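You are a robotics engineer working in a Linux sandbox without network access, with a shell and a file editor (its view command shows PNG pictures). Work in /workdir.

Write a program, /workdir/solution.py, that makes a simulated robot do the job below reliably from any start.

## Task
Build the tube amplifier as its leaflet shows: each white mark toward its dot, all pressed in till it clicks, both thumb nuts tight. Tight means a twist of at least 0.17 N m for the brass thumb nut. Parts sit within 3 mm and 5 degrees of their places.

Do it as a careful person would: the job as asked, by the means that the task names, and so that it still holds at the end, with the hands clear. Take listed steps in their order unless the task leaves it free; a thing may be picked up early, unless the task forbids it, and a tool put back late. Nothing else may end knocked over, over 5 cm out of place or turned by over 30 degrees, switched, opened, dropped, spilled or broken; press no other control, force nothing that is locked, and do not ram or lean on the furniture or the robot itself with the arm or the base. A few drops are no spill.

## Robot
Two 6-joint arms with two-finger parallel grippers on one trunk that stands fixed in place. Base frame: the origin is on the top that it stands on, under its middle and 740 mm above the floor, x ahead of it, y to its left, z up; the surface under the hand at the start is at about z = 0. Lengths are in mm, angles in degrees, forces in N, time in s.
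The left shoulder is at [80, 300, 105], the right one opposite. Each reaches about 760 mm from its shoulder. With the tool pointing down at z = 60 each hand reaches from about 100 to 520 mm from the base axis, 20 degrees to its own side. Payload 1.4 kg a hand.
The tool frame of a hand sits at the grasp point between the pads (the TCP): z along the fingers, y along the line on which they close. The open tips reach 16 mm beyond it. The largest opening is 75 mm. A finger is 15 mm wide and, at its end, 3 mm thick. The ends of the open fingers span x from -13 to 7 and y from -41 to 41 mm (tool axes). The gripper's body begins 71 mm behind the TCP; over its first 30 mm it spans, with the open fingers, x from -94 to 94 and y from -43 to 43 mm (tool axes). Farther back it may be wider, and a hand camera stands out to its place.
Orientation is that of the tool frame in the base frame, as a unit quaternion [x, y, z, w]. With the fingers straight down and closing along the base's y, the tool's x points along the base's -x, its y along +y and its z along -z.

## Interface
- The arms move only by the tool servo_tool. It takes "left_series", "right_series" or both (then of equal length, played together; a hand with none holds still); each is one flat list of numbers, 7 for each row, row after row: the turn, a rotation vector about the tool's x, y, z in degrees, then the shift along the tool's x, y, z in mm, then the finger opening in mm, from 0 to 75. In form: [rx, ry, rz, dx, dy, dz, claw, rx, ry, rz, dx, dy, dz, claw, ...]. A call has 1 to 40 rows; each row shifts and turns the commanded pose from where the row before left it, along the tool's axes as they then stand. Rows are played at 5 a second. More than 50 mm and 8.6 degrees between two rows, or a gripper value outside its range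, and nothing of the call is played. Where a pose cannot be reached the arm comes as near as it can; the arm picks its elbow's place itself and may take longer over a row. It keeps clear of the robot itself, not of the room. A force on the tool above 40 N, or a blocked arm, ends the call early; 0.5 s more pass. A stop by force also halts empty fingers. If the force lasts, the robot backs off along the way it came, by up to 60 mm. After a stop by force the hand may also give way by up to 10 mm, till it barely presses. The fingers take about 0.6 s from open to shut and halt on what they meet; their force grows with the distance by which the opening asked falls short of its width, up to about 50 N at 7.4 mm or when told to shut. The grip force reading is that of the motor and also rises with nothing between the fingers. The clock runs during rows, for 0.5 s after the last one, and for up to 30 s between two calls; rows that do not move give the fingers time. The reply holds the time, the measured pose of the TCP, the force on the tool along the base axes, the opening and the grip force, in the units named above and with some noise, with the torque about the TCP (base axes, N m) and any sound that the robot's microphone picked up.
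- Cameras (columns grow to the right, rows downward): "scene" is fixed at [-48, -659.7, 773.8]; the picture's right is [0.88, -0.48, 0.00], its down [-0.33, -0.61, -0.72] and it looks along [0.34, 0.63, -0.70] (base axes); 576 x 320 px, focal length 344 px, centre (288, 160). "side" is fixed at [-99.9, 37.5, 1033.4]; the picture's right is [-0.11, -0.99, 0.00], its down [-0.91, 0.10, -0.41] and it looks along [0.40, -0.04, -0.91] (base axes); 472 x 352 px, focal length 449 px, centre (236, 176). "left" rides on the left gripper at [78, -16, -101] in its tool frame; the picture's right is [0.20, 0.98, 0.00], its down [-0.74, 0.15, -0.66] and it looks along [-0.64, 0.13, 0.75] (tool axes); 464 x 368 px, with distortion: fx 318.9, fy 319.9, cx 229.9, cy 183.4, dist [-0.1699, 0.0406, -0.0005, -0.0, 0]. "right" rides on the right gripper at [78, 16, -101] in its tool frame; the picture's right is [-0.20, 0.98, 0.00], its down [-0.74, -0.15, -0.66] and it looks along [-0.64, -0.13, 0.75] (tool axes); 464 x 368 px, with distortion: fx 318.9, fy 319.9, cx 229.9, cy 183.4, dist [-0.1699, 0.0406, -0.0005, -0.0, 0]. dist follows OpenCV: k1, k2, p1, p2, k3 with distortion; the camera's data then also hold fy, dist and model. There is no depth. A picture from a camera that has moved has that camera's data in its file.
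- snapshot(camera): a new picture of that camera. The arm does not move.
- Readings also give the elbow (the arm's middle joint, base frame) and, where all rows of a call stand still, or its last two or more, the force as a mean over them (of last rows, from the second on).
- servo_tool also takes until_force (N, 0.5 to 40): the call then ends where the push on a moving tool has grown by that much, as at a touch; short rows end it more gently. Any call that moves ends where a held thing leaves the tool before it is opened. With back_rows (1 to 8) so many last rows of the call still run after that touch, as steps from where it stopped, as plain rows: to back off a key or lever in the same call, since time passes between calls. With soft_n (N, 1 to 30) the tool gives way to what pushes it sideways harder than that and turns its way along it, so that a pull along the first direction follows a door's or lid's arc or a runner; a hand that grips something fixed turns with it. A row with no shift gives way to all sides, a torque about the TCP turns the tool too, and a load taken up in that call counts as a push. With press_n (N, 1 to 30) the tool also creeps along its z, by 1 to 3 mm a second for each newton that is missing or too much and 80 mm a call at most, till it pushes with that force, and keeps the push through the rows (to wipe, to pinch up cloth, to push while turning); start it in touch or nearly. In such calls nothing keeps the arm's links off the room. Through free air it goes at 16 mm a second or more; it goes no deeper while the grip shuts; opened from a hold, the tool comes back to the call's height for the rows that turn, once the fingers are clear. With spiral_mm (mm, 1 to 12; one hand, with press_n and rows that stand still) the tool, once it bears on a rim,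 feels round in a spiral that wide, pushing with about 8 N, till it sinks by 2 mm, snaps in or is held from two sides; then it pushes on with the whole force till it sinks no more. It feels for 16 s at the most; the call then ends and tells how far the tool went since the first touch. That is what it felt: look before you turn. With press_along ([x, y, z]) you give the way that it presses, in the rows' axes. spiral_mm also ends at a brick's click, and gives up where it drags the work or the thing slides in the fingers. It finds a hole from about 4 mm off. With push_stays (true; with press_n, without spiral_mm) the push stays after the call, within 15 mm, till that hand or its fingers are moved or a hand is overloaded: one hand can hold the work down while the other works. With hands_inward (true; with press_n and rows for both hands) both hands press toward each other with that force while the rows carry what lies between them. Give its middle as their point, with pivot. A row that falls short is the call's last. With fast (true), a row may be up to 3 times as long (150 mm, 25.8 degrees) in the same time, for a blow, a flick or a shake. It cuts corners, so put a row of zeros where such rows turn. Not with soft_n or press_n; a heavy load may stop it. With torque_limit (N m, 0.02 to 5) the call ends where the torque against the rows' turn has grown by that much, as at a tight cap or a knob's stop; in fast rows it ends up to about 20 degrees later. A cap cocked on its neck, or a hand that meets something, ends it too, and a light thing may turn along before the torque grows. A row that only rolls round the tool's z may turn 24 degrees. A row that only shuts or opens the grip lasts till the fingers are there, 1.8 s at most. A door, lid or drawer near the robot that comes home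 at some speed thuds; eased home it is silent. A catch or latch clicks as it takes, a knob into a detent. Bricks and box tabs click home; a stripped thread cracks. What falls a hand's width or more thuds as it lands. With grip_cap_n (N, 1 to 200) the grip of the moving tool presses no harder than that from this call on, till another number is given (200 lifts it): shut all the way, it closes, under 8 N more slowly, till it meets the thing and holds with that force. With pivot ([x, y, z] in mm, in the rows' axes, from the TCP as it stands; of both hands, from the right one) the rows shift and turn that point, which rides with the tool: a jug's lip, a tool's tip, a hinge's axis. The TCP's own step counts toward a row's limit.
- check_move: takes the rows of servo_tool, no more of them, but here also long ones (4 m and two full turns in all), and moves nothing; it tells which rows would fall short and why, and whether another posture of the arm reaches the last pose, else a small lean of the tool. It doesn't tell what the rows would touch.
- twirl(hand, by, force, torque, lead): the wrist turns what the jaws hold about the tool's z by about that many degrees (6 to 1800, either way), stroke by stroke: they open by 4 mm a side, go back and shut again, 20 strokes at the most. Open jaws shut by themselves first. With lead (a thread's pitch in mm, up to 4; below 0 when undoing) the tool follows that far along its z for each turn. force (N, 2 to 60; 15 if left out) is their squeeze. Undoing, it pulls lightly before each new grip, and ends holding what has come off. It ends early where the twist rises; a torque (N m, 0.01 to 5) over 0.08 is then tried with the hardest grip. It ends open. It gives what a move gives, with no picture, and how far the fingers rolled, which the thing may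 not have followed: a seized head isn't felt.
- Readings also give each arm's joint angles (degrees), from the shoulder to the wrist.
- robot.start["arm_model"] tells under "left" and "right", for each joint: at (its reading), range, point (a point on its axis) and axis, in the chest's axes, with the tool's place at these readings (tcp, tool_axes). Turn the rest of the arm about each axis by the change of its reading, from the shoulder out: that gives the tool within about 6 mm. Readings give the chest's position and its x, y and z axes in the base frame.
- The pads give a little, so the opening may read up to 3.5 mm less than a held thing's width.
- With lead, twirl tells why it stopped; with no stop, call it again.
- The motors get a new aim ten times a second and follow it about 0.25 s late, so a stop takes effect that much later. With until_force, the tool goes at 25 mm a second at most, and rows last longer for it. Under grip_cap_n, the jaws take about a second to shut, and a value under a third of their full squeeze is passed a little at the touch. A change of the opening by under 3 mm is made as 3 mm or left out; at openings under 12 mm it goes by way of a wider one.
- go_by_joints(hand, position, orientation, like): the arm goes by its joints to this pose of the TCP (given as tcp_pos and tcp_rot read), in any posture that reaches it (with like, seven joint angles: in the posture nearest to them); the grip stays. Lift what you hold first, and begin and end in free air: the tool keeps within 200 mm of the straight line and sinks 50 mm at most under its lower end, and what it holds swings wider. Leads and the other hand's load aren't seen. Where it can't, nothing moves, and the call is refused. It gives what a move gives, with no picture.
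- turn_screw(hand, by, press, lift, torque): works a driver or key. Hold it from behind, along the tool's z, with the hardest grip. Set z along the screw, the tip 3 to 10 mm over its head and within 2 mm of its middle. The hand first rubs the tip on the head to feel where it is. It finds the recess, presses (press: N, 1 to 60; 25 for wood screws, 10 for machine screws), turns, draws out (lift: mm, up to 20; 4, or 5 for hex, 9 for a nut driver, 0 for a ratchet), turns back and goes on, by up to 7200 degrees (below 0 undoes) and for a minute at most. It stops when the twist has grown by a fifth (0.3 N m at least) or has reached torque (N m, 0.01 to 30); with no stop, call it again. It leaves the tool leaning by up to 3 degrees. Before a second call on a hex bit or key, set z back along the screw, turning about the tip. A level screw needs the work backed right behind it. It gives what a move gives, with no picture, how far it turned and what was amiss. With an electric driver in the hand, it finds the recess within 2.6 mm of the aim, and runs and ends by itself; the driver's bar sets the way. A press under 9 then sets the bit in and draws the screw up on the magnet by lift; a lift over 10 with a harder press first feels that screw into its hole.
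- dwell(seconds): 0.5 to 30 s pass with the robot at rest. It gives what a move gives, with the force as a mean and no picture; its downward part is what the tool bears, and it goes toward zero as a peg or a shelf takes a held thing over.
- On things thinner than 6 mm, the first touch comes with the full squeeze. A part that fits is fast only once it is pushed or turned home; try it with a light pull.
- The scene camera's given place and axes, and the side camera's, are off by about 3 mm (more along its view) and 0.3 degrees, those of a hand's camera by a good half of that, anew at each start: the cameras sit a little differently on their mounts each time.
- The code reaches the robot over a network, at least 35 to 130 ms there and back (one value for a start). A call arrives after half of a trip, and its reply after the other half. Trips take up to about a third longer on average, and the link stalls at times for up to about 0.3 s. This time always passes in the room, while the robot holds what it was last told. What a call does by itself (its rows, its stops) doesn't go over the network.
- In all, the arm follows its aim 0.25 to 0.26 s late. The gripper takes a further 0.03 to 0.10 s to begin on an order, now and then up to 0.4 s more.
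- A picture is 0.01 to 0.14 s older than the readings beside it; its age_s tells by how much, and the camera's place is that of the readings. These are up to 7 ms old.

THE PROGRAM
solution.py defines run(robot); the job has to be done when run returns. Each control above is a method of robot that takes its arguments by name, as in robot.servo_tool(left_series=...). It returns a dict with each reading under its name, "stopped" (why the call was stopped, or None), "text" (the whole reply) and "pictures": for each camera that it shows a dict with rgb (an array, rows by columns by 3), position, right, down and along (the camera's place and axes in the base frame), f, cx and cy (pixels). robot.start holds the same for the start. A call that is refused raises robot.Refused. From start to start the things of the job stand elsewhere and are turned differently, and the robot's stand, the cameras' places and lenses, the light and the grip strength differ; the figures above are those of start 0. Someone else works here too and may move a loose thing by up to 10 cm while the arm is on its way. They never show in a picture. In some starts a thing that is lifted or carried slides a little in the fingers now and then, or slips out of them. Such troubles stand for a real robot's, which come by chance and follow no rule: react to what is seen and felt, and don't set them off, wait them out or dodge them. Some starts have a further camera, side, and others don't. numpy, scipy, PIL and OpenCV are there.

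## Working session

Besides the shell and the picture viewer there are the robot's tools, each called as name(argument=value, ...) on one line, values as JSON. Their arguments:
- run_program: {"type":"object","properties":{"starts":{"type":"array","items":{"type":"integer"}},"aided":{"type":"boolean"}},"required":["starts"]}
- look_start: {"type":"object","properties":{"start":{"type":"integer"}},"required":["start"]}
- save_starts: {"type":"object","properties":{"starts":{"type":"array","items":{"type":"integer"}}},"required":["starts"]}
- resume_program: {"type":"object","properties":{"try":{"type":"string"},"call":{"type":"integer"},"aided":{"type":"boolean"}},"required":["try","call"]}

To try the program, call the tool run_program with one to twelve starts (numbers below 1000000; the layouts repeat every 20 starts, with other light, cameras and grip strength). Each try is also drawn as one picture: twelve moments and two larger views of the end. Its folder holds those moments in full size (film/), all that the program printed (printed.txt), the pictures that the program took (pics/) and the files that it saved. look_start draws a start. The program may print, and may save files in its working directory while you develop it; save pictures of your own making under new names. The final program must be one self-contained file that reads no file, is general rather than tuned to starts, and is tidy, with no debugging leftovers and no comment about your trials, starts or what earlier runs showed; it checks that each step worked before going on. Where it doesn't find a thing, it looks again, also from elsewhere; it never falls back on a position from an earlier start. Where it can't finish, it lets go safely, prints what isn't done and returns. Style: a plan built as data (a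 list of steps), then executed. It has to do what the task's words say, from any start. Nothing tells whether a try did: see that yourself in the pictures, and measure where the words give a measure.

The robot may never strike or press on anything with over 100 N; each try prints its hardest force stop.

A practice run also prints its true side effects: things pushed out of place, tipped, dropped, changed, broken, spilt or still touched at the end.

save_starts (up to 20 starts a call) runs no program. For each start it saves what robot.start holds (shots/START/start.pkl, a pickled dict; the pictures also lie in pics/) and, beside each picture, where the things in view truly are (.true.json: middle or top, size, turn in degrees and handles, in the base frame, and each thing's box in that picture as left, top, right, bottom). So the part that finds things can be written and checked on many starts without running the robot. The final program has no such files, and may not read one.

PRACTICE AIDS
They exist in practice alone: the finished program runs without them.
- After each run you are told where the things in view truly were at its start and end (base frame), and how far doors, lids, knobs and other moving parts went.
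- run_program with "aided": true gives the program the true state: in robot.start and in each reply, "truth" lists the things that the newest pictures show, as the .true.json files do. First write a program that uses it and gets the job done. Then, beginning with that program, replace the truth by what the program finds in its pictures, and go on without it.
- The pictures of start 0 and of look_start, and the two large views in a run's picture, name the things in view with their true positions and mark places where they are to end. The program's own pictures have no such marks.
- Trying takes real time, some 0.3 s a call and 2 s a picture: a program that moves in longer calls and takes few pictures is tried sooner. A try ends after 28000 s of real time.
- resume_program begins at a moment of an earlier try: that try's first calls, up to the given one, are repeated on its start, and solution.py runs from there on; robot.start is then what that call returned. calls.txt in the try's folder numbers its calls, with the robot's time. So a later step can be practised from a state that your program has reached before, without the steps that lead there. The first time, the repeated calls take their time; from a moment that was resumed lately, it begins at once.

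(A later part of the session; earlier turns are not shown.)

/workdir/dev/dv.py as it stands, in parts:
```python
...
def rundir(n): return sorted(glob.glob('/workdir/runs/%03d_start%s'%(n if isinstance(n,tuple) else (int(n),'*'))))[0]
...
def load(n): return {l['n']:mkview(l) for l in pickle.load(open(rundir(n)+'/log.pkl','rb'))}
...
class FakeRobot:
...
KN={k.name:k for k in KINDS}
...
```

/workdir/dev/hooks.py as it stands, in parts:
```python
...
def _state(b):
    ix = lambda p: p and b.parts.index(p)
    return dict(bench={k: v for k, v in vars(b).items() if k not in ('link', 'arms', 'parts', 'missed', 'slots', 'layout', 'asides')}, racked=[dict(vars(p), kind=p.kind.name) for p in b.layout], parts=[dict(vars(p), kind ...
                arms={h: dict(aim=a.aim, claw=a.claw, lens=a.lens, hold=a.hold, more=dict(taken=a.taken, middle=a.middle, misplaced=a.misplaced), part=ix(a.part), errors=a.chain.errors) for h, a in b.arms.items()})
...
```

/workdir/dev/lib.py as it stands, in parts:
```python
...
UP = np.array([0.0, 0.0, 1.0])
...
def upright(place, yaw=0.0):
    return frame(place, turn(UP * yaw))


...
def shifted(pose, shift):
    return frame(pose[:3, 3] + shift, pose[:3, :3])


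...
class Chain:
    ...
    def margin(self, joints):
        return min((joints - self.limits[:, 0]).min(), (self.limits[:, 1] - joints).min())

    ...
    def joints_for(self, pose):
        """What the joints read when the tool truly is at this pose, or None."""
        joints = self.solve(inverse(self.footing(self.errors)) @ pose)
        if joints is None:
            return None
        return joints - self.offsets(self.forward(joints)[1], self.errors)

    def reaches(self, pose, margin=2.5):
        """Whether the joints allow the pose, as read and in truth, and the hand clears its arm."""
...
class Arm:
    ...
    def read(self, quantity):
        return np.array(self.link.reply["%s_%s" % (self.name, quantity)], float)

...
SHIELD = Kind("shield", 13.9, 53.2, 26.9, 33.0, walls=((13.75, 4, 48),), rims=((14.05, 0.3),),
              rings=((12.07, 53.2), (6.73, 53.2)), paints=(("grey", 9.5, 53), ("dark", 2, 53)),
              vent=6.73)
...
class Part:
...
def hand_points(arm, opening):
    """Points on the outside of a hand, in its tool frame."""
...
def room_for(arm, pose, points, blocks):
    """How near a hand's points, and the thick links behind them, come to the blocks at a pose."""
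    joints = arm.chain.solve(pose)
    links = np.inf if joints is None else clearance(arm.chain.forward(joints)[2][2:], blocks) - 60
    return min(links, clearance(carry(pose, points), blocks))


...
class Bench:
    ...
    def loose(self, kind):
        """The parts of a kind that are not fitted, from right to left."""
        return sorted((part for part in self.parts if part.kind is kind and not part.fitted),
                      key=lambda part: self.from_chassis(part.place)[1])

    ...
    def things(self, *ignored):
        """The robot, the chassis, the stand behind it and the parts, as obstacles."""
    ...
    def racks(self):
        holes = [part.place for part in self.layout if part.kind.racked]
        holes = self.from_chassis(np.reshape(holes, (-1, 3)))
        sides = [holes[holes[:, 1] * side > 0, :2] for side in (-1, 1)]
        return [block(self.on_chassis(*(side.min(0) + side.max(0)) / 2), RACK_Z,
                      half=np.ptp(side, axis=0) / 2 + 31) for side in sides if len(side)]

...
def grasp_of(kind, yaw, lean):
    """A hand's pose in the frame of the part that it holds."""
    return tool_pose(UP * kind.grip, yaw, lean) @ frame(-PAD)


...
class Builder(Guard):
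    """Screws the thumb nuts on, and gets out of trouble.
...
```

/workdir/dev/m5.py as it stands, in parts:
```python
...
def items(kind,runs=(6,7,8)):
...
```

View /workdir/v/a.png

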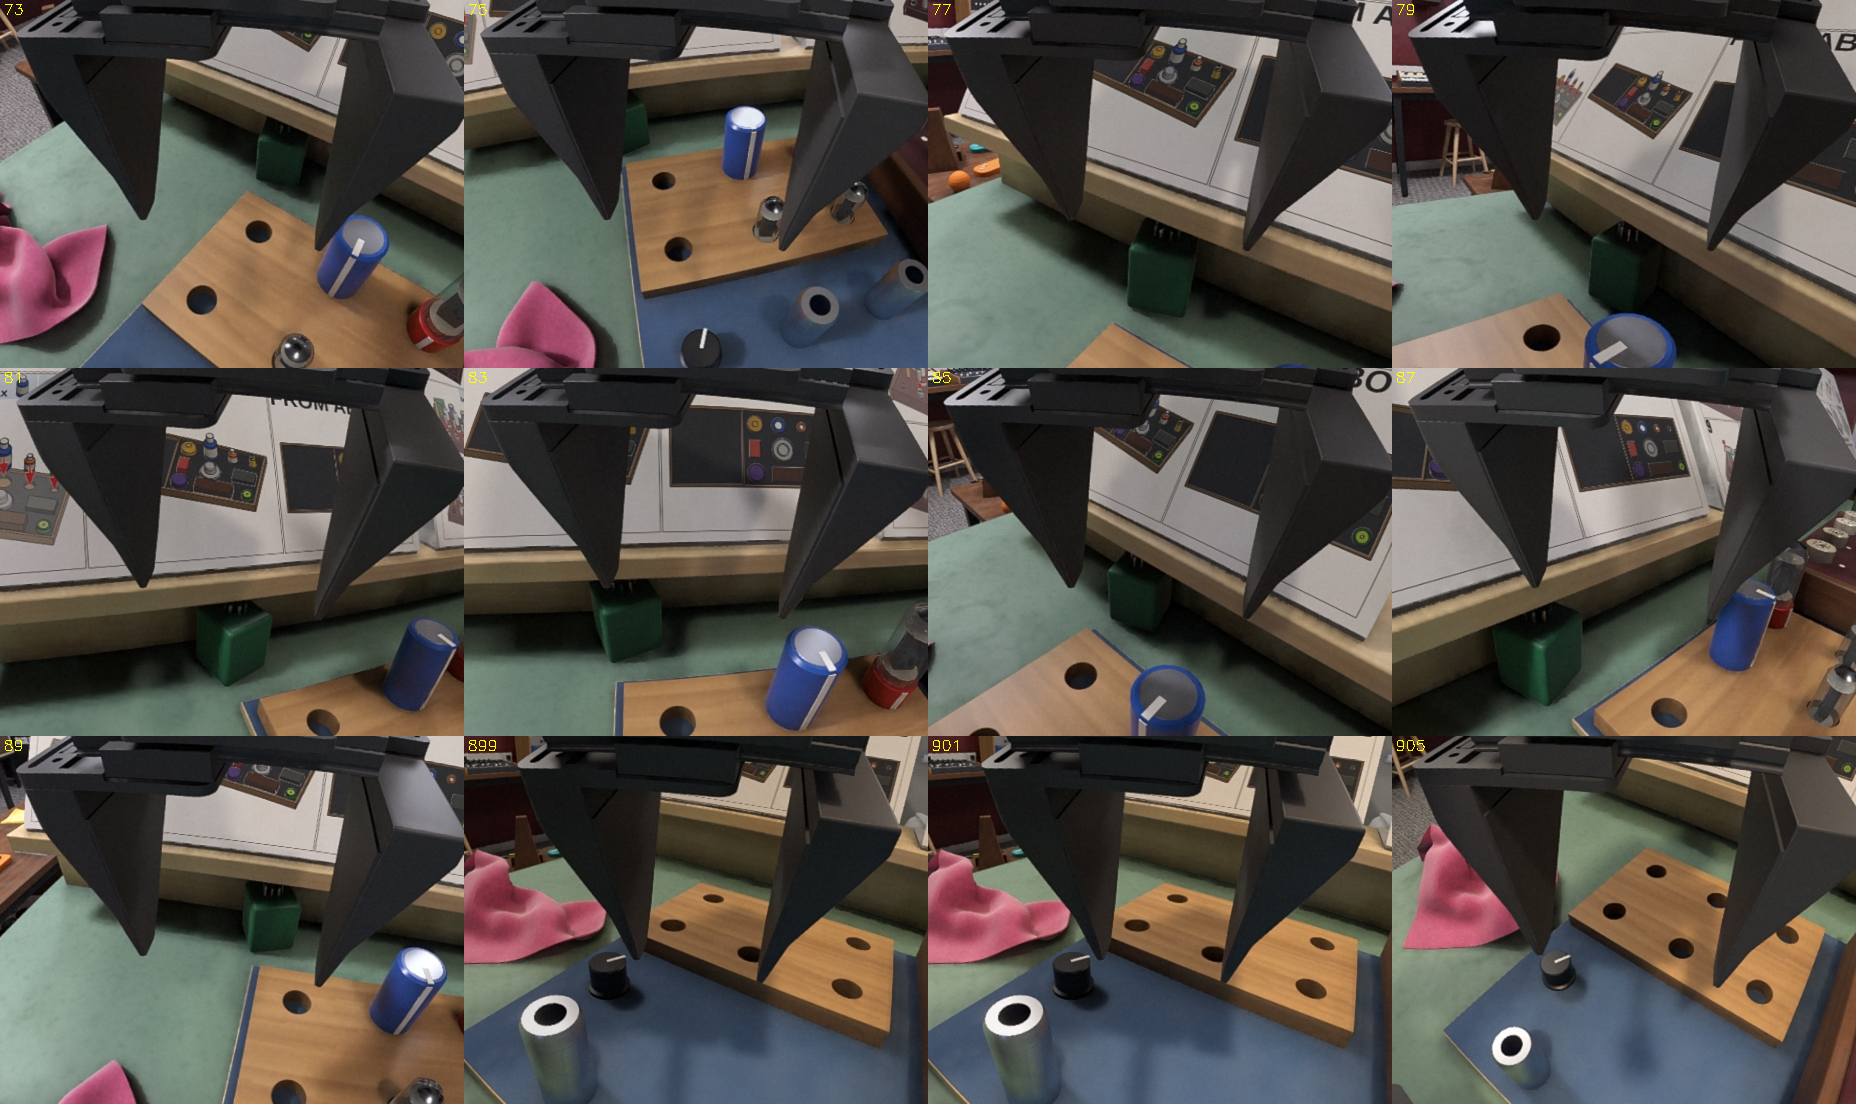

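```bash
cd /workdir && sed -n 1,186p src/e_parts.py; sed -n 249,280p src/e_parts.py; sed -n 1,125p src/e_search.py
```

```text
# ---------------------------------------------------------------- the parts

@dataclass(frozen=True, eq=False)
class Kind:
    """A part's shape, from the middle of its body's bottom, turned as it sits on the chassis."""
    name: str
    radius: float
    height: float
    width: float                    # the grip's opening when it is held
    grip: float                     # the height at which it is held
    stands: float = MAT_Z           # the height at which it is laid out
    spigot: float = 0.0             # how far it goes on below its body
    sunk: float = 0.0               # up to what height it is hidden unless it is held
    square: bool = False
    length: float = 0.0             # of a flat bar, how far it runs along y to either side
    holes: tuple = ()               # y, radius
    walls: tuple = ()               # radius, low, high
    rims: tuple = ()                # radius, height: edges that show on the near side
    rings: tuple = ()               # radius, height: edges that show all round
    stripe: tuple = ()              # the white mark on its wall: x, low, high
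    pointer: tuple = ()             # the white mark on its top: from x, to x, half width
    paints: tuple = ()              # colour, radius, height
    hue: str = "grey"               # the colour of its middle, from any side
    pins: tuple = ()                # the radius of their circle, low, high
    vent: float = 0.0               # the radius of a hole in its top
    solids: tuple = ()              # of a squat part, the cylinders that it is made of
    falls: tuple = (90,)            # the tilts at which it comes to lie
    any_way: bool = False           # whether it may be seen from below, too

    @property
    def marked(self):
        return bool(self.stripe or self.pointer)

    def lifted(self):
        """The same kind with nothing of it hidden."""
        return replace(self, sunk=0.0)

    def plain(self):
        """The same kind in any colour, as glare or shade may make it."""
        return replace(self, paints=())

    def fallen(self):
        """The same kind lying about, with its mark anywhere."""
        return replace(self.lifted, stripe=(), pointer=(), any_way=True,
                       paints=tuple(paint for paint in self.paints if paint[2] < self.height - 3))

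    @property
    def racked(self):
        return bool(self.spigot or self.sunk)

    @property
    def girth(self):
        """How high its axis is when it lies on its side."""
        return self.width / 2 if self.square else self.radius

    @property
    def depth(self):
        """How deep it stands in its rack."""
        return RACK_Z - self.stands + self.spigot if self.racked else 0.0

    @property
    def levels(self):
        """The heights at which it may come to stand."""
        grounds = (0.0, MAT_Z, RACK_Z, DECK_Z, DECK_Z + SOCKET_Z)
        return sorted({self.stands, *(ground + self.spigot for ground in grounds)})

    def resting(self, tilt):
        """How high its middle is when it lies at a tilt."""
        sine, cosine = np.sin(np.radians(tilt)), np.cos(np.radians(tilt))
        return max(radius * sine + (self.height / 2 - end) * cosine
                   for radius, *ends in self.solids or [(self.girth, 3, self.height - 3)]
                   for end in ends)

    def solid_edges(self, eye, spacing):
        """What the eye sees of its cylinders and their bore."""
        shapes = [flanks(eye, np.zeros(2), *solid, spacing) for solid in self.solids]
        shapes += [arc(UP * end, radius, spacing=spacing) for radius, *ends in self.solids
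                   for end in ends if radius == self.radius or end in (0, self.height)]
        shapes += [arc(UP * z, radius, spacing=spacing) for radius, z in self.rings if radius < 5]
        shape = np.vstack(shapes)
        cores = [(0, 0, radius - 0.3, low + 0.1, high - 0.1) for radius, low, high in self.solids]
        return shape[~hidden(eye, shape[:, :3], cores)]

    def body(self, eye, spacing=3.0):
        if self.solids and self.any_way:
            return self.solid_edges(eye, 0.7 * spacing)
        axis = np.zeros(2)
        shapes = [flanks(eye, axis, *wall, 1.3 * spacing) for wall in self.walls]
        shapes += [near_rim(eye, UP * z, radius, 180 if z < 1 and eye[2] < -radius else 75, spacing)
                   for radius, z in self.rims]
        shapes += [arc(UP * z, radius, spacing=spacing) if eye[2] > z or not self.any_way
                   else near_rim(eye, UP * z, radius, 75, spacing)
                   for radius, z in self.rings if eye[2] > z or radius > 0.6 * self.radius]
        if self.square:
            shapes.append(box_edges(eye, self.width / 2 + 0.2, self.height, 1.3 * spacing))
        if self.length:
            corners = [(x * self.radius, y * self.length, self.height)
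                       for x, y in ((1, 1), (-1, 1), (-1, -1), (1, -1), (1, 1))]
            shapes += [stroke(start, end, spacing * (2.5 if start[0] == end[0] else 1))
                       for start, end in zip(corners, corners[1:])]
            shapes += [arc((0, y, self.height), radius, spacing=spacing * radius / 6)
                       for y, radius in self.holes]
        shape = np.vstack(shapes)
        return shape[shape[:, 2] >= self.sunk]

    def pin_edges(self, eye):
        """What the eye can see of its pins."""
        radius, low, high = self.pins
        feet = near_rim(eye, np.zeros(3), radius, 90, radius / 2.5)[:, :3]
        shape = np.vstack([stroke(foot + UP * low, foot + UP * high, 1.6) for foot in feet])
        return shape[~hidden(eye, shape[:, :3], [(0, 0, self.girth, high + 1, self.height)])]

    def outline(self, eye):
        shapes = [self.body(eye)]
        if self.stripe and eye[0] < 2 * self.stripe[0] - 0.4 * abs(eye[1]):
            x, low, high = self.stripe
            shapes += [stroke((x, y, low + 1.5), (x, y, high - 1.5)) for y in (-2.2, 2.2)]
            shapes += [stroke((x, -1, z), (x, 1, z), 1.0) for z in (low, high)]
        if self.pointer:
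            (start, end, half), z = self.pointer, self.height + 0.3
            shapes += [stroke((start + 1, y, z), (end - 1, y, z), 2.0) for y in (-half, half)]
            shapes += [stroke((x, -0.5, z), (x, 0.5, z)) for x in (start, end)]
        return np.vstack(shapes)

    def hull(self):
        """Points on its surface."""
        rings = [arc(UP * z, self.radius, spacing=8)[:, :3]
                 for z in np.linspace(0, self.height, int(self.height / 12) + 2)]
        return np.vstack(rings + [-UP * self.spigot])


def box_edges(eye, half, height, spacing, rounding=5.0):
    """The silhouette of a square box with rounded edges."""
    core = np.array([half, half, height / 2]) - rounding
    shapes = []
    for first, second, along in (np.roll(np.eye(3), shift, 0) for shift in range(3)):
        for one, other in itertools.product((first, -first), (second, -second)):
            middle = UP * height / 2 + (one + other) * core
            facing = (eye - middle) @ one - rounding, (eye - middle) @ other - rounding
            if facing[0] * facing[1] < 0:
                middle += rounding * unit(abs(facing[1]) * one + abs(facing[0]) * other)
                shapes.append(stroke(middle - along * core, middle + along * core, spacing))
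    return np.vstack(shapes)


IN_RACK = dict(stands=RACK_Z, spigot=13.5, pins=(8.7, -10, -1.5), falls=(90, 50, 32))
TRANSFORMER = Kind("transformer", 29.0, 58.7, 45.8, 37.0, **IN_RACK, square=True,
                   stripe=(-23.3, 5.4, 54.8), pointer=(-19.5, -4.0, 2.1),
                   paints=(("green", 21, 35), ("green", 12, 57)), hue="green")
CAPACITOR = Kind("capacitor", 17.5, 62.6, 33.8, 39.0, **IN_RACK, walls=((17.35, 5, 56),),
                 rims=((16.4, 0.95),), rings=((13.2, 62.1),), stripe=(-18.25, 1.8, 60.7),
                 pointer=(-17.9, -4.2, 2.1),
                 paints=(("blue", 17, 20), ("blue", 17, 45), ("grey", 8, 62)), hue="blue")
POWER_TUBE = Kind("power tube", 16.3, 80.0, 28.8, 52.0, **IN_RACK,
                  walls=((15.9, 3, 17), (14.9, 30, 62)),
                  rims=((15.9, 0.5), (12.25, 29.3), (12.25, 64.3), (11.1, 76.9)),
                  stripe=(-16.4, 1.1, 22.4), paints=(("red", 16, 8), ("red", 16, 17)))
RECTIFIER = Kind("rectifier tube", 16.3, 92.0, 28.8, 54.0, **IN_RACK,
                 walls=((15.9, 3, 17), (14.9, 30, 73)),
                 rims=((15.9, 0.5), (12.25, 29.3), (12.25, 76.3), (11.1, 88.9)),
                 stripe=(-16.4, 1.1, 22.4), paints=(("dark", 16, 8), ("dark", 16, 17)))
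SMALL_TUBE = Kind("small tube", 10.5, 56.0, 19.3, 36.0, sunk=19.0, walls=((10.55, 9, 45),),
                  rims=((9.55, 6.8), (8.7, 11.5), (8.75, 45.6), (7.35, 53.8)),
                  rings=((7.35, 53.8),), paints=(("slate", 3, 34),), pins=(6.0, 0.5, 5.5))
SHIELD = Kind("shield", 13.9, 53.2, 26.9, 33.0, walls=((13.75, 4, 48),), rims=((14.05, 0.3),),
              rings=((12.07, 53.2), (6.73, 53.2)), paints=(("grey", 9.5, 53), ("dark", 2, 53)),
              vent=6.73)
KNOB = Kind("knob", 15.0, 22.1, 25.1, 16.0, walls=((13.0, 8, 18),), rims=((15.0, 0),),
            rings=((11.9, 22.1),), pointer=(0.0, 13.6, 1.35), paints=(("black", 13, 10),),
            hue="black", solids=((15.0, 0, 2.5), (12.8, 2.5, 22.1)), falls=(97, 180))
NUT = Kind("thumb nut", 12.7, 15.2, 24.0, 13.5, rims=((12.65, 6.1),),
           rings=((12.0, 15.2), (3.0, 15.2)), paints=(("brass", 8, 15.2), ("brass", 9, 11)),
           hue="brass", solids=((7.5, 0, 6.1), (12.7, 6.1, 15.2)), falls=(90, 51, 180))
BAR = Kind("guard bar", 20.0, 5.0, 39.8, 2.5, stands=21.0, length=142.25,
           holes=((0, 8.8), (32.5, 8.8), (-32.5, 8.8), (65, 8.8), (-65, 8.8),
                  (125, 3.8), (-125, 3.8)))
# How many the kit has of each, the most distinct first.
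KIT = {BAR: 1, TRANSFORMER: 2, CAPACITOR: 2, POWER_TUBE: 2, RECTIFIER: 1, NUT: 2, KNOB: 2,
       SHIELD: 3, SMALL_TUBE: 3}
KINDS = tuple(KIT)


@dataclass(eq=False)
        return (*self.middle[:2], self.kind.radius, 2 * self.middle[2] - self.top, self.top)

    @property
    def block(self):
        kind = self.kind
        if not self.lying:
            return block(self.pose, self.top, kind.radius, (0, kind.length))
        half = (kind.height + kind.spigot) / 2
        middle = upright(carry(self.pose, UP * (kind.height - half)), self.heading)
        return block(middle, self.top, 5.0, (half - 5, kind.girth - 5))

    def fills(self, opening):
        """Whether a grip with this opening may be holding it."""
        if self.tumbled:
            return self.kind.height - 4 < opening < 2.4 * self.kind.radius
        return abs(opening - self.kind.width) <= 3

    def resembles(self, other):
        return np.hypot(np.linalg.norm(self.middle - other.middle) / 9,
                        np.linalg.norm(self.pose[:3, 2] - other.pose[:3, 2]) / 0.4) < 1


def toppled(kind, middle, heading, tilt=90.0):
    """The pose of a part whose top has fallen toward a heading."""
    return frame(middle, turn(UP * heading) @ turn([0, tilt, 0])) @ frame(-UP * kind.height / 2)


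# ---------------------------------------------------------------- finding parts in a picture

# Colours as ranges of hue, saturation and value.
PAINTS = {"green": ((70, 175), (0.17, 1), (0, 1)), "blue": ((200, 255), (0.33, 1), (0, 1)),
          "red": ((-18, 18), (0.6, 1), (0, 1)), "brass": ((28, 60), (0.55, 1), (0, 1)),
          "black": ((-60, 300), (0, 1), (0, 0.18)), "dark": ((-60, 300), (0, 1), (0, 0.28)),
          "grey": ((-60, 300), (0, 0.36), (0, 1)), "slate": ((-60, 300), (0, 0.4), (0, 0.4))}


def paint_map(view, paint):
    hsv = cv2.cvtColor(view.image / 255, cv2.COLOR_RGB2HSV)
    hsv[..., 0] = (hsv[..., 0] + 60) % 360 - 60
    low, high = np.array(PAINTS[paint]).T
    return ((hsv >= low) & (hsv <= high)).all(2)


def edge_maps(view):
    """For eight directions, how clearly an edge runs that way near each pixel."""
    dx, dy = (cv2.Sobel(view.image, -1, *order) / 8 for order in ((1, 0), (0, 1)))
    level, maps = 1.5 + 0.03 * view.image.mean(2), []
    for angle in np.radians(np.arange(8) * 22.5):
        across = np.linalg.norm(dy * np.cos(angle) - dx * np.sin(angle), axis=2)
        along = np.linalg.norm(dx * np.cos(angle) + dy * np.sin(angle), axis=2)
        clear = np.clip((across - 1.2 * along) / level - 0.3, 0, 1)
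        maps.append(cv2.dilate(clear.astype(np.float32), np.ones((3, 3), np.uint8)))
    return np.stack(maps, -1)


def facing(view, places, points):
    """Points, given for an eye toward -x, turned toward the camera at each of the places."""
    away = (places - view.eye)[:, :2] @ [1, 1j]
    flat = (away / np.abs(away))[:, None] * (points[:, :2] @ [1, 1j])
    return places[:, None] + np.stack([flat.real, flat.imag, 0 * flat.real + points[:, 2]], -1)


def painted(view, kind, places):
    """At which of the places the kind's colours show."""
    fits = np.ones(len(places), bool)
    for paint, radius, height in kind.paints if len(places) else ():
        front = arc(UP * height, radius, 180, 60, radius / 3)[:, :3]
        pixels = view.pixels(facing(view, places, front))
        seen = view.shows(pixels)
        fits &= (lookup(view.kept(paint_map, paint), pixels) & seen).sum(1) > 0.45 * seen.sum(1)
    return fits


def matches(view, points, onward, pillars=()):
    """How well each row of outline points, which runs toward onward, lies on edges."""
    pixels = view.pixels(points)
    ways = np.rint(np.angle((view.pixels(onward) - pixels) @ [1, 1j]) * 8 / np.pi).astype(int) % 8
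    seen = view.shows(pixels) & ~hidden(view.eye, points, pillars)
    match = np.take_along_axis(lookup(view.kept(edge_maps), pixels), ways[..., None], -1)[..., 0]
    return (match * seen).sum(1) / (seen.sum(1) + 0.3 * (~seen).sum(1))


def likely_poses(view, kind, centre, reach, pillars, count):
    """The upright poses on a centre's level at which the kind's body best matches the picture."""
    places = centre + grid((-reach, reach), (-reach, reach), (0, 0), spacing=2.5)
    places = places[view.shows(view.pixels(places + UP * kind.height / 2))]
    places = places[~hidden(view.eye, places + UP * 0.7 * kind.height, pillars)]
    places = places[painted(view, kind, places)]
    if not len(places):
        return []

    def rate(shape, spin=np.eye(3)):
        points, onward = (facing(view, places, (shape[:, :3] + step * shape[:, 3:]) @ spin.T)
                          for step in (0, 0.5))
        return matches(view, points, onward, pillars)

    if kind.holes:
        places = places[np.argsort(-rate(arc(UP * kind.height, kind.holes[0][1])))[:40]]
    found = []
    for yaw in range(180) if kind.length else range(0, 90, 9) if kind.square else [0]:
        spin = turn(UP * yaw)
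        scores = rate(kind.body(spin.T @ [-180, 0, 200], 5.0), spin)
        found += [(scores[i], places[i], bearing(places[i] - view.eye) + yaw)
                  for i in np.argsort(-scores)[:300] if scores[i] > 0.4]
    poses = []
    for _, place, yaw in sorted(found, key=lambda entry: -entry[0]):
        if len(poses) < count and all(np.linalg.norm(place - pose[:3, 3]) > 7 for pose in poses):
            poses.append(upright(place, yaw))
    return poses


def turn_to_mark(view, kind, pose, pillars=()):
    """The pose turned so that the white mark lies where the picture shows one; or None."""
    lines = []
    if kind.stripe:
        x, low, high = kind.stripe
        lines.append(np.linspace((x, 0, low + 3), (x, 0, high - 3), 8))
    if kind.pointer:
        start, end, _ = kind.pointer
        lines.append(np.linspace((start + 3, 0, kind.height), (end - 2, 0, kind.height), 5))
    best, found = 0.25, None
    for yaw in range(0, 360, 90 if kind.square else 3):
        turned = pose @ upright((0, 0, 0), yaw)
        front = carry(inverse(turned), view.eye)
        contrasts = []
        for line in lines:
            if line[0, 2] < kind.height and front[0] > 2 * line[0, 0] - 0.3 * abs(front[1]):
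                continue
            points = carry(turned, [line + (0, aside, 0) for aside in (0, -4.5, 4.5)])
            pixels = view.pixels(points)
            white = view.colours(pixels).min(2) + 12
            seen = (view.shows(pixels) & ~hidden(view.eye, points, pillars)).all(0)
            if seen.sum() >= 3:
                contrasts.append(np.percentile((1 - white[1:].max(0) / white[0])[seen], 30))
        if contrasts and max(contrasts) > best:
            best, found = max(contrasts), turned
    return found


def fit_part(view, kind, pose, spread, pillars=()):
    """The part near this pose, as the picture has it: first its body, then its mark."""
    fit = fit_outline(view, pose, kind.body, spread, (5, 4, 3, 2), pillars)
    turned = turn_to_mark(view, kind, fit.pose, pillars) if kind.marked else None
    if turned is not None:
        prior = pose @ upright((0, 0, 0), yaw_of(inverse(pose) @ turned))
        fit = fit_outline(view, turned, kind.outline, spread, (3, 2), pillars, prior=prior)
    whole = len(kind.body(carry(inverse(fit.pose), view.eye)))
    merit = fit.support * min(1.0, fit.count / (0.6 * whole))
    merit -= 0.1 * (kind.marked and turned is None)
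    return Part(kind, fit.pose, merit, turned is not None)
```

```bash
cd /workdir && grep -ln "load_state\|def bench\|def restore" dev/*.py | head; cat p; sed -n 1,112p src/b_arm.py; cat src/f_space.py
```

```text
dev/dv.py
dev/hooks.py
dev/t_fall.py
dev/x_stand.py
dev/y2.py
dev/y3.py
dev/y4.py
#!/bin/bash
# run python from stdin with dev helpers
cd /workdir/dev; PYTHONPATH=$PYTHONPATH:/workdir/dev python3 -c "from dv import *; from sub import *; exec(sys.stdin.read())"
# ---------------------------------------------------------------- the arms

class Chain:
    """The kinematics of one arm, with a model of how its readings err."""

    # Joint offsets, sag of the three pitch joints, shift and turn of the base and of the camera.
    SPREAD = np.repeat([0.7, 3.0, 0.7, 3.0, 0.7, 1.8, 0.2], 3)
    # The joints' springs in N m per radian.
    STIFFNESS = np.array([85.0, 85.0, 85.0, 11.0, 11.0, 11.0])
    # Points in the left hand's tool frame, and how far they have to stay from its own upper arm.
    BUMPERS = np.array([(77, -20, -129, 80), (78, 0, -101, 80), (0, 0, 0, 80), (-40, 0, -65, 129)])

    def __init__(self, model, chest):
        self.used = [i for i, axis in enumerate(model["axis"]) if any(axis)]
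        self.home = np.array(model["at"])[self.used]
        self.limits = np.array(model["range"])[self.used]
        self.points = carry(chest, np.array(model["point"])[self.used])
        axes = np.array(model["axis"])[self.used] @ chest[:3, :3].T
        self.axes = axes / np.linalg.norm(axes, axis=1, keepdims=True)
        tool_axes = Rotation.from_matrix(np.array(model["tool_axes"]).T).as_matrix()
        self.tool = chest @ frame(model["tcp"], tool_axes)
        self.home_jacobian = self.forward(self.home)[1]
        self.side = np.sign(self.points[0, 1])
        self.errors = np.zeros(len(self.SPREAD))
        self.berth = 0.0

    def forward(self, joints):
        """The tool's pose, its Jacobian and the joints' places."""
        rotation, shift, points, axes = np.eye(3), np.zeros(3), [], []
        for point, axis, angle in zip(self.points, self.axes, joints - self.home):
            points.append(rotation @ point + shift)
            axes.append(rotation @ axis)
            rotation = rotation @ turn(axis * angle)
            shift = points[-1] - rotation @ point
        pose = frame(shift, rotation) @ self.tool
        axes, points = np.array(axes), np.array(points)
        return pose, np.vstack([np.radians(np.cross(axes, pose[:3, 3] - points)).T, axes.T]), points

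    def solve(self, pose):
        """Joint angles for a pose, whatever their limits, or None."""
        joints = self.home
        for _ in range(30):
            reached, jacobian, _ = self.forward(joints)
            miss = gap(reached, pose)
            if np.abs(miss).max() < 0.02:
                return self.home + wrap(joints - self.home)
            step = np.linalg.solve(jacobian.T @ jacobian + 1e-3 * np.eye(6), jacobian.T @ miss)
            joints = joints + step * min(1.0, 20.0 / np.abs(step).max())
        return None

    def margin(self, joints):
        return min((joints - self.limits[:, 0]).min(), (self.limits[:, 1] - joints).min())

    def offsets(self, jacobian, errors):
        offsets = errors[:6].copy()
        offsets[1:4] += errors[6:9] * (self.home_jacobian - jacobian)[2, 1:4] / np.radians(300.0)
        return offsets

    def footing(self, errors):
        """The base's displacement, given that the TCP is read about right at the start."""
        drift = self.home_jacobian[:3] @ errors[:6]
        return nudged(frame(self.tool[:3, 3]), errors[9:15]) @ frame(-self.tool[:3, 3] - drift)

    def correction(self, joints, errors=None):
        """The transform that takes a read pose to the true one."""
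        errors = self.errors if errors is None else errors
        read, jacobian, _ = self.forward(joints)
        true = self.forward(joints + self.offsets(jacobian, errors))[0]
        return self.footing(errors) @ true @ inverse(read)

    def mount(self, nominal, errors=None):
        """The camera's pose in the tool's frame."""
        return nudged(nominal, (self.errors if errors is None else errors)[15:])

    def joints_for(self, pose):
        """What the joints read when the tool truly is at this pose, or None."""
        joints = self.solve(inverse(self.footing(self.errors)) @ pose)
        if joints is None:
            return None
        return joints - self.offsets(self.forward(joints)[1], self.errors)

    def reaches(self, pose, margin=2.5):
        """Whether the joints allow the pose, as read and in truth, and the hand clears its arm."""
        joints, true = self.joints_for(pose), self.solve(pose)
        if joints is None or true is None:
            return False
        if self.margin(joints) < margin or self.margin(true) < margin - 1.5:
            return False
        read, _, (_, shoulder, elbow, *_) = self.forward(joints)
        upper_arm = np.vstack([np.linspace(shoulder - 100 * UP, shoulder, 4),
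                               np.linspace(shoulder, elbow, 10)])
        hand = carry(read, self.BUMPERS[:, :3] * [1, self.side, 1])
        room = np.linalg.norm(upper_arm[:, None] - hand, axis=2) - self.BUMPERS[:, 3]
        return room.min() > self.berth

    def wound(self, joints, lever, force):
        """How far a force, at a lever from the TCP, winds the joints' springs."""
        jacobian = self.forward(joints + self.errors[:6])[1]
        torque = np.degrees(jacobian[:3]).T @ force + jacobian[3:].T @ np.cross(lever, force)
        return np.degrees(torque / 1000 / self.STIFFNESS)

    def loaded(self, aim, lever, force):
        """The aim that makes the hand, resting at aim, push with just this force."""
        joints = self.solve(aim)
        if joints is None:
            raise Trouble("a pose is out of reach")
        wound = self.forward(joints + self.wound(joints, lever, force))[0]
        return wound @ inverse(self.forward(joints)[0]) @ aim


class Link:
    """The robot, its newest reply and what it has heard."""
# ---------------------------------------------------------------- room to move

def grid(*spans, spacing=10.0):
    """The points of a box that is given by its spans."""
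    ticks = [np.linspace(low, high, int(np.ceil((high - low) / spacing)) + 1)
             for low, high in spans]
    return np.stack(np.meshgrid(*ticks), -1).reshape(-1, len(spans))


@functools.lru_cache(maxsize=64)
def hand_points(arm, opening):
    """Points on the outside of a hand, in its tool frame."""
    points = [grid((-94, 7), (-50, 50), (-63, -63)),
              grid((-94, 7), (-43, 43), (-100, -100), spacing=20),
              grid((7, 64), (-25, 25), (-85, -85)), arm.lens[:3, 3] + grid(*[(-16, 16)] * 3)]
    for z in np.linspace(16, -62, 12):
        back = np.interp(z, [-62, 16], [-90, -3])
        thickness = np.interp(z, [-62, -40, -20, 0, 16], [35, 20, 12, 6, 3])
        points += [grid((back, 7), (y, y), (z, z), spacing=8)
                   for side in (-1, 1) for y in side * (opening / 2 + np.array([0, thickness]))]
    return np.vstack(points)


def hand_and_load(arm):
    """Points on a hand as it is now, and on what it holds."""
    points = hand_points(arm, round(max(arm.opening, arm.claw)))
    return np.vstack([points, carry(arm.hold, arm.part.kind.hull())]) if arm.part else points


def block(pose, top, radius=0.0, half=(0.0, 0.0)):
    """An upright obstacle: a rectangle, grown by a radius, from the floor to its top."""
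    return (*pose[:2, 3], *pose[:2, 0], *half, radius, top)


def beside(points, blocks):
    """How far each point is from each block when seen from above, and the blocks' tops."""
    x, y, cosine, sine, half_x, half_y, radius, top = np.array(blocks).T[:, :, None]
    x, y = points[:, 0] - x, points[:, 1] - y
    return np.hypot(np.maximum(np.abs(x * cosine + y * sine) - half_x, 0),
                    np.maximum(np.abs(y * cosine - x * sine) - half_y, 0)) - radius, top


def clearance(points, blocks):
    """How near the points come to the blocks; below zero within one."""
    aside, top = beside(points, blocks)
    above = points[:, 2] - top
    outside = np.hypot(np.maximum(aside, 0), np.maximum(above, 0))
    inside = np.minimum(np.maximum(aside, above), above / 4)
    return float(np.where(outside > 0, outside, inside).min())


def room_for(arm, pose, points, blocks):
    """How near a hand's points, and the thick links behind them, come to the blocks at a pose."""
    joints = arm.chain.solve(pose)
    links = np.inf if joints is None else clearance(arm.chain.forward(joints)[2][2:], blocks) - 60
    return min(links, clearance(carry(pose, points), blocks))


def within_reach(arm, places, yaw, lean, margins=(5.0,)):
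    """At the first of the places that the arm reaches well, the pose that leans least; or None."""
    leans = np.arange(lean, max(60, lean + 7), 3)
    for margin, place, more in itertools.product(margins, places, leans):
        pose = tool_pose(place, yaw, more)
        if arm.chain.reaches(pose, margin):
            return pose
    return None


def stations(arm, start, goal):
    """Poses by way of which a hand may get from start to goal."""
    found = []
    for pose, back, rise in itertools.product((start, goal), (0, 50, 110), (0, 35, 70, 110, 150)):
        place = pose[:3, 3] + UP * rise - turn(UP * yaw_of(pose))[:, 0] * back
        if (back or rise) and place[2] < 275:
            found.append(within_reach(arm, [place], yaw_of(pose), lean_of(pose)))
    for y, z in itertools.product(np.arange(-100, 301, 100) * arm.side, (170, 240)):
        place = np.array([250.0, y, z])
        found.append(within_reach(arm, [place], bearing(place - arm.base) / 2, 12))
    return [pose for pose in found if pose is not None]


def route(arm, goal, points, blocks):
    """The poses of a short way to the goal on which the points keep clear of the blocks."""
    start = arm.pose
    least = min(4.0, *(room_for(arm, pose, points, blocks) - 1.5 for pose in (start, goal)))
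    nodes = [start, goal] + stations(arm, start, goal)
    places = np.array([carry(node, [(0, 0, 0), (80, 0, -100)]).ravel() for node in nodes])
    costs = np.linalg.norm(places[:, None] - places, axis=2) + 15.0

    def hazard(first, second):
        total = 0.0
        for pose in between(first, second, 12.0, 5.0)[::-1]:
            room, lowest = room_for(arm, pose, points, blocks), carry(pose, points)[:, 2].min()
            far = np.linalg.norm(gap(start, pose)) > 25
            if room < least or far and not arm.chain.reaches(pose, 1.5):
                return np.inf
            total += 0.5 * max(0.0, 25.0 - room) ** 2 + 0.5 * max(0.0, 75.0 - lowest)
        return total

    checked = set()
    while True:
        lengths, previous = dijkstra(costs, indices=0, return_predecessors=True)
        if not np.isfinite(lengths[1]):
            raise Trouble("the %s hand finds no free way" % arm.name)
        way = [1]
        while way[0]:
            way.insert(0, previous[way[0]])
        legs = [leg for leg in zip(way, way[1:]) if leg not in checked]
        if not legs:
            return [nodes[index] for index in way[1:]]
        for first, second in legs:
            costs[first, second] += hazard(nodes[first], nodes[second])
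        checked.update(legs)
```

```bash
cd /workdir && grep -n "load_state\|def bench\|def restore" -A14 dev/dv.py | head -40; grep -n "berth" src/*.py; grep -n "def tool_pose" -A8 src/a_base.py; grep -n "def lean_of" -A5 src/a_base.py; grep -n "def yaw_of" -A5 src/a_base.py; sed -n 112,222p src/b_arm.py
```

```text
88:def bench_at(v,st=2,_c={}):
89-    if st not in _c: _c[st]=Builder(FakeRobot(st),[])
90-    B=_c[st]; B.chassis=v.notes['chassis']; B.parts=[Part(KN[k],p,fitted=f) for k,p,f in v.notes['parts'] if k in KN]
91-    B.missed=[]
92-    for a in B.arms.values(): a.part=a.hold=None
93-    return B
94-def rel(v,slots):
95-    """held part and chassis from one picture -> offset of the part from its nearest slot"""
96-    B=bench_at(v); k=KN[v.notes['held']]; a=B.arms[v.hand]; a.part=Part(k,np.eye(4)); a.hold=v.notes['hold']
97-    f=fit_held(v,k,a.hold); S=B.sight_chassis(v); C=S@B.chassis
98-    s=min((s for s in slots if s.kind is k),key=lambda s:np.linalg.norm(carry(C,[*s.place,0])[:2]-f.place[:2]))
99-    return s,gap(upright([*s.place,s.seat]),inverse(C)@f.pose),gap(upright([*s.place,s.seat]),inverse(C)@v.tool@a.hold),f.merit,gap(B.chassis,C)
100-def inhand(v):
101-    return mkview(dict(n=v.n,hand=v.hand,joints=v.joints,opening=v.opening,reading=v.reading,mount=v.mount,pose=v.mount.copy(),truth=None,notes=v.notes,rgb=v.rgb))
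102-def seen_chassis(v):
src/b_arm.py:25:        self.berth = 0.0
src/b_arm.py:94:        return room.min() > self.berth
src/b_arm.py:145:                        arm.chain.berth = min(16.0, arm.chain.berth + 8.0)
55:def tool_pose(place, yaw, lean):
56-    """Fingers down, closing level, and leaning away from the camera's side by lean."""
57-    return frame(place, turn(UP * yaw) @ turn([0, -lean, 0]) @ np.diag([-1.0, 1.0, -1.0]))
58-
59-
60-def inverse(pose):
61-    return frame(-pose[:3, 3] @ pose[:3, :3], pose[:3, :3].T)
62-
63-
106:def lean_of(pose):
107-    return float(np.degrees(np.arctan2(-pose[2, 0], -pose[2, 2])))
108-
109-
110-def tilt_of(pose):
111-    return float(np.degrees(np.arccos(np.clip(pose[2, 2], -1, 1))))
101:def yaw_of(pose):
102-    """The heading of an upright thing or of a hand whose fingers close level."""
103-    return wrap(bearing(pose[:3, 1]) - 90.0)
104-
105-
106-def lean_of(pose):
    """The robot, its newest reply and what it has heard."""

    def __init__(self, robot):
        self.robot, self.reply, self.sounds = robot, robot.start, []

    def call(self, control, **arguments):
        reply = getattr(self.robot, control)(**arguments)
        self.sounds += [line for line in reply["text"].splitlines() if line.startswith("heard")]
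        return reply

    def play(self, aims, rest=0, **options):
        """Sends the commanded poses of one or both arms as rows, which count in tenths."""
        count = max(map(len, aims.values())) + rest
        for first in range(0, count, 40):
            series = {}
            for arm, poses in aims.items():
                rows = []
                for index in range(first, min(first + 40, count)):
                    step = inverse(arm.aim) @ poses[index] if index < len(poses) else np.eye(4)
                    row = np.round([*angles(step[:3, :3]), *step[:3, 3], arm.claw], 1)
                    arm.aim = arm.aim @ frame(row[3:6], turn(row[:3]))
                    rows += row.tolist()
                series[arm.name + "_series"] = rows
            try:
                self.reply = self.call("servo_tool", **series, **options)
                short = [line for line in self.reply["text"].splitlines() if "out of reach" in line]
                stopped = self.reply["stopped"] or " ".join(short)
            except self.robot.Refused as refusal:
                stopped = str(refusal)
            if stopped:
                for arm in aims:
                    arm.aim = arm.reading
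                    if "robot's body" in stopped:
                        arm.chain.berth = min(16.0, arm.chain.berth + 8.0)
                raise Stopped(stopped)

    def heard(self, sound):
        return any(sound in line for line in self.sounds)


class Arm:
    """Moves one hand through true poses."""

    OPEN = 75.0

    def __init__(self, link, name):
        self.link, self.name, start = link, name, link.robot.start
        chest = frame(start["chest position"], np.array(start["chest axes"]).T)
        self.chain = Chain(start["arm_model"][name], chest)
        self.base, self.side = self.chain.points[0], self.chain.side
        self.rest = np.array([260.0, self.base[1], 210.0])
        self.aim = self.reading
        self.claw = self.OPEN
        # The camera's given place is off by a shift that stays the same in the base frame.
        camera = picture_pose(start["pictures"][name])
        self.lens = frame((78, -16 * self.side, -101), (inverse(self.reading) @ camera)[:3, :3])
        self.misplaced = (camera - self.reading @ self.lens)[:3, 3]
        # The part in the hand, its pose there as last seen, and as it was taken.
        self.part = self.hold = self.taken = None
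        # Where along the tool's y the camera sees the fingers meet.
        self.middle = 0.0

    def read(self, quantity):
        return np.array(self.link.reply["%s_%s" % (self.name, quantity)], float)

    @property
    def reading(self):
        return frame(self.read("tcp_pos"), Rotation.from_quat(self.read("tcp_rot")).as_matrix())

    @property
    def joints(self):
        return self.read("joint angles")[self.chain.used]

    @property
    def pose(self):
        return self.chain.correction(self.joints) @ self.reading

    @property
    def opening(self):
        return float(self.read("opening"))

    @property
    def parked(self):
        return np.linalg.norm(self.pose[:3, 3] - self.rest) < 30

    @property
    def lag(self):
        """How far the hand is from where it is told to be."""
        return float(np.linalg.norm(gap(self.reading, self.aim)[:3]))

    def as_read(self, pose):
        joints = self.chain.joints_for(pose)
        if joints is None:
            raise Trouble("a pose is out of the %s arm's reach" % self.name)
        return inverse(self.chain.correction(joints)) @ pose

    def play(self, aims, rest=0, **options):
        self.link.play({self: aims}, rest, **options)

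    def move(self, *poses, step=20.0, swing=6.0, rest=0):
        """Goes through true poses in straight lines."""
        aims = [self.aim]
        for pose in poses:
            aims += between(aims[-1], self.as_read(pose), step, swing)
        self.play(aims[1:], rest)

    def nudge(self, change, step=20.0, rest=0):
        """Shifts and turns the commanded pose."""
        change = np.r_[change, np.zeros(6 - len(change))]
        self.play(between(self.aim, nudged(self.aim, change), step, 6.0), rest)
```

```bash
cd /workdir && cat >> dev/dv.py <<'E'
def bench_state(run, st, call):
    """A Builder as it was in a saved state (kinematics of the layout st % 20)."""
    import re
    S=pickle.load(open(rundir((run,st))+'/state/%d.pkl'%call,'rb'))
    env=dict(vars(lib)); exec(open('/workdir/src/z_run.py').read(),env)
    B=Builder(FakeRobot(st%20),[p.slot for p in env['PLAN'] if p.slot]); vars(B).update(S['bench'])
    mk=lambda p: Part(**{k:v for k,v in dict(p,kind=KN[p['kind']]).items() if k in Part.__dataclass_fields__ and k!='misfits'})
    B.parts=[mk(p) for p in S['parts']]; B.layout=[mk(p) for p in S['racked']]
    for h,a in B.arms.items():
        d=S['arms'][h]; vars(a).update(d['more']); a.aim,a.claw,a.lens,a.hold,a.chain.errors=d['aim'],d['claw'],d['lens'],d['hold'],d['errors']
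    return B
E
sed -i "s/parts=\[dict(vars(p), kind=p.kind.name) for p in b.parts\]/parts=[dict(vars(p), kind=p.kind.name, misfits=()) for p in b.parts]/" dev/hooks.py; grep -c "misfits=()" dev/hooks.py
./p <<'E'
B=bench_state(54,269,907); B.shunned=[]
p=B.loose(SHIELD)[0]; print(p.place, [a.base for a in B.arms.values()]); 
for a in B.arms.values():
  print(a.name, a.chain.limits.tolist())
  blocks=B.things(p)+B.racks()
  print('     '+''.join('%5d'%y for y in range(-180,180,15)))
  for lean in range(-42,67,6):
    row=''
    for yaw in range(-180,180,15):
        h=upright(p.place,0)@grasp_of(SHIELD,yaw,lean)
        j=a.chain.joints_for(h)
        if j is None or a.chain.margin(j)<4: row+='    .'
        elif not a.chain.reaches(h,4): row+='    b'
        elif not a.chain.reaches(shifted(h,UP*35)): row+='    u'
        else: row+='%5d'%room_for(a,h,hand_points(a,43),blocks)
    print('%4d '%lean+row)
E
```

```text
1
[176.05 317.66   8.19] [array([ 60.2, 300. ,  64.1]), array([  60.2, -300. ,   64.1])]
left [[-148.0, 173.0], [-88.0, 118.0], [2.0, 175.0], [-88.0, 88.0], [2.0, 178.0], [-118.0, 118.0]]
      -180 -165 -150 -135 -120 -105  -90  -75  -60  -45  -30  -15    0   15   30   45   60   75   90  105  120  135  150  165
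 -42     .    b    b    b    b    b    b    b    b    b    b    b    b    b    b    b    1    7    b    b    b    b    b    b
 -36     .    .    b    b    b    b    b    b    b    b    b    b    b    b    b    b    7   10    b    b    b    b    b    b
 -30     .    .    b    b    b    b    b    b    b    b    b    b    b    b    b    b   14   15    b    b    b    b    b    b
 -24     .    .    .    b    b    b    b    b    b    b    b    b    b    b    b    b   19   20    b    b    b    b    b    b
 -18     .    .    b    b    b    b    b    b    b    b    b    b    b    b    b    b   24    b    b    b    b    b    b    b
 -12     .    .    b    b    b    b    b    b    b    b    b    b    b    b    b    b   30    b    b    b    b    b    b    b
  -6     .    .    .    b    b    b    b    b    b    b    b    b    b    b    b    b    b    b    b    b    b    b    b    .
   0     .    .    .    .    b    b    b    b    b    b    b    b    b    b    b    b    b    b    b    b    b    b    .    .
   6     .    .    .    .    .    b    b    b    b    b    b    b    b    b    b    b    b    b    b    b    b    b    .    .
  12     .    .    .    .    .    b    b    b    b    b    b    b    b    b    b    b    b    b    b    b    b    .    .    .
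  18     .    .    .    .    .    .    b    b    b    b    b    b    b    b    b    b    b    b    b    b    .    .    .    .
  24     .    .    .    .    .    .    .    b    b    b    b    b    b    b    b    b    b    b    b    .    .    .    .    .
  30     .    .    .    .    .    .    .    b    b    b    b    b    b    b    b    b    b    b    b    .    .    .    .    .
  36     .    .    .    .    .    .    .    .    b    b    b    b    b    b    b    b    b    b    .    .    .    .    .    .
  42     .    .    .    .    .    .    .    .    .    b    b    b    b    b    b    b    b    .    .    .    .    .    .    .
  48     .    .    .    .    .    .    .    .    .    .    .    .    .    .    .    .    .    .    .    .    .    .    .    .
  54     .    .    .    .    .    .    .    .    .    .    .    .    .    .    .    .    .    .    .    .    .    .    .    .
  60     .    .    .    .    .    .    .    .    .    .    .    .    .    .    .    .    .    .    .    .    .    .    .    .
  66     .    .    .    .    .    .    .    .    .    .    .    .    .    .    .    .    .    .    .    .    .    .    .    .
right [[-148.0, 173.0], [-88.0, 118.0], [2.0, 175.0], [-88.0, 88.0], [2.0, 178.0], [-118.0, 118.0]]
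      -180 -165 -150 -135 -120 -105  -90  -75  -60  -45  -30  -15    0   15   30   45   60   75   90  105  120  135  150  165
 -42     .    .    .    .    .    .    .    .    .    .    .    .    .    .    .    .    .    .    .    .    .    .    .    .
 -36     .    .    .    .    .    .    .    .    .    .    .    .    .    .    .    .    .    .    .    .    .    .    .    .
 -30     .    .    .    .    .    .    .    .    .    .    .    .    .    .    .    .    .    .    .    .    .    .    .    .
 -24     .    .    .    .    .    .    .    .    .    .    .    .    .    .    .    .    .    .    .    .    .    .    .    .
 -18     .    .    .    .    .    .    .    .    .    .    .    .    .    .    .    .    .    .    .    .    .    .    .    .
 -12     .    .    .    .    .    .    .    .    .    .    .    .    .    .    .    .    .    .    .    .    .    .    .    .
  -6     .    .    .    .    .    .    .    .    .    .    .    .    .    .    .    .    .    .    .    .    .    .    .    .
   0     .    .    .    .    .    .    .    .    .    .    .    .    .    .    .    .    .    .    .    .    .    .    .    .
   6     .    .    .    .    .    .    .    .    .    .    .    .    .    .    .    .    .    .    .    .    .    .    .    .
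  12     .    .    .    .    .    .    .    .    .    .    .    .    .    .    .    .    .    .    .    .    .    .    .    .
  18     .    .    .    .    .    .    .    .    .    .    .    .    .    .    .    .    .    .    .    .    .    .    .    .
  24     .    .    .    .    .    .    .    .    .    .    .    .    .    .    .    .    .    .    .    .    .    .    .    .
  30     .    .    .    .    .    .    .    .    .    .    .    .    .    .    .    .    .    .    .    .    .    .    .    .
  36     .    .    .    .    .    .    .    .    .    .    .    .    .    .    .    .    .    .    .    .    .    .    .    .
  42     .    .    .    .    .    .    .    .    .    .    .    .    .    .    .    .    u    0   10    u    .    .    .    .
  48     .    .    .    .    .    .    .    .    .    .    .    .    .    .    .  -17  -11    0   10   22    u    .    .    .
  54     .    .    .    .    .    .    .    .    .    .    .    .    .    .    .  -20  -12    0   12   20   18    .    .    .
  60     .    .    .    .    .    .    .    .    .    .    .    .    .    .  -39  -25  -13    0   13   17   19    b    .    .
  66     .    .    .    .    .    .    .    .    .    .    .    .    .    .  -39  -28  -14    0   15   19   22   15    .    .
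```

```bash
cd /workdir && grep -h "NOTE gathered" runs/0{39,42,52,54}_*/out.txt | cut -c1-100 | head -40; grep -ln "check_move" dev/x*.py; ./p <<'E'
S=pk(35,'cm'); print(len(S), S[0]); 
E
```

```text
[574] NOTE gathered shield [ 261.7 -342.3    8.1] 0 [ 192.1 -398.1    8.6]
[605] NOTE gathered knob [265.2 346.4   9.5] 0 [212.7 323.7   9.9]
[142] NOTE gathered transformer [ 418.8 -300.5  159.6] 1 [ 414.4 -256.3   26.2]
[125] NOTE gathered transformer [411.3 326.5 121.1] 0 [419.9 341.7  25.8]
[856] NOTE gathered shield [259.5 266.9  10. ] 1 [411.1  78.7  74.8]
[547] NOTE gathered shield [ 270.1 -321.8    8.5] 0 [ 233.6 -360.8    8.7]
[379] NOTE gathered small tube [340.3 199.    9. ] 0 [339.7 197.5   9. ]
[803] NOTE gathered thumb nut [ 203.8 -267.4    9.3] 0 [ 228.5 -323.1   10.1]
[428] NOTE gathered shield [266.7 272.4   8.9] 0 [201.5 293.5   9.1]
[713] NOTE gathered thumb nut [ 205.4 -256.7   31.6] 0 [ 202.5 -258.9    9.7]
[634] NOTE gathered knob [265.5 348.6   9.7] 0 [195.1 302.    9.9]
[847] NOTE gathered thumb nut [210.4 -42.1   9. ] 0 [211.   25.9   9.6]
[801] NOTE gathered thumb nut [ 264.5 -259.     9.2] 0 [ 215.7 -224.1    9.9]
[291] NOTE gathered small tube [ 343.9 -333.1    9.1] 0 [ 344.8 -333.9    8.8]
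[464] NOTE gathered shield [ 265.1 -331.     7.9] 0 [ 213.5 -406.9    9.1]
[158] NOTE gathered capacitor [ 417.6 -302.3  119.9] 0 [ 424.9 -310.8   29. ]
[180] NOTE gathered power tube [ 417.1 -240.4   25.3] 0 [ 413.4 -231.3   36.9]
[265] NOTE gathered power tube [ 414.1 -229.4   37.9] 0 [ 415.7 -234.5   32.7]
[342] NOTE gathered capacitor [ 208.  -408.5   22.5] 0 [ 211.5 -438.1   27.4]
[493] NOTE gathered power tube [ 412.9 -231.5   39. ] 0 [ 414.2 -232.6   37.7]
[907] NOTE gathered shield [249.2 285.9   8.9] 0 [176.1 317.7   8.2]
[821] NOTE gathered thumb nut [ 200.8 -258.4    9.1] 0 [ 210.4 -181.4    9.4]
[115] NOTE gathered transformer [372.2 336.4 112.2] 1 [345.1 197.7   9.4]
[813] NOTE gathered transformer [520.4 384.4  56.1] 1 [345.1 197.7   9.4]
dev/x5.py
900 (array([[  -0.81,    0.26,    0.53,  103.6 ],
       [   0.22,    0.96,   -0.14, -165.22],
       [  -0.55,    0.  ,   -0.84,   24.37],
       [   0.  ,    0.  ,    0.  ,    1.  ]]), array([ 93.2 , -20.05, 145.42,  66.32, 121.12, 111.8 ]), "right hand would fall short: row 1 (row 1: the arm would meet the robot's body; short by 68.0 mm and 8.0 degrees; no clear posture reaches the last pose from here)")
```

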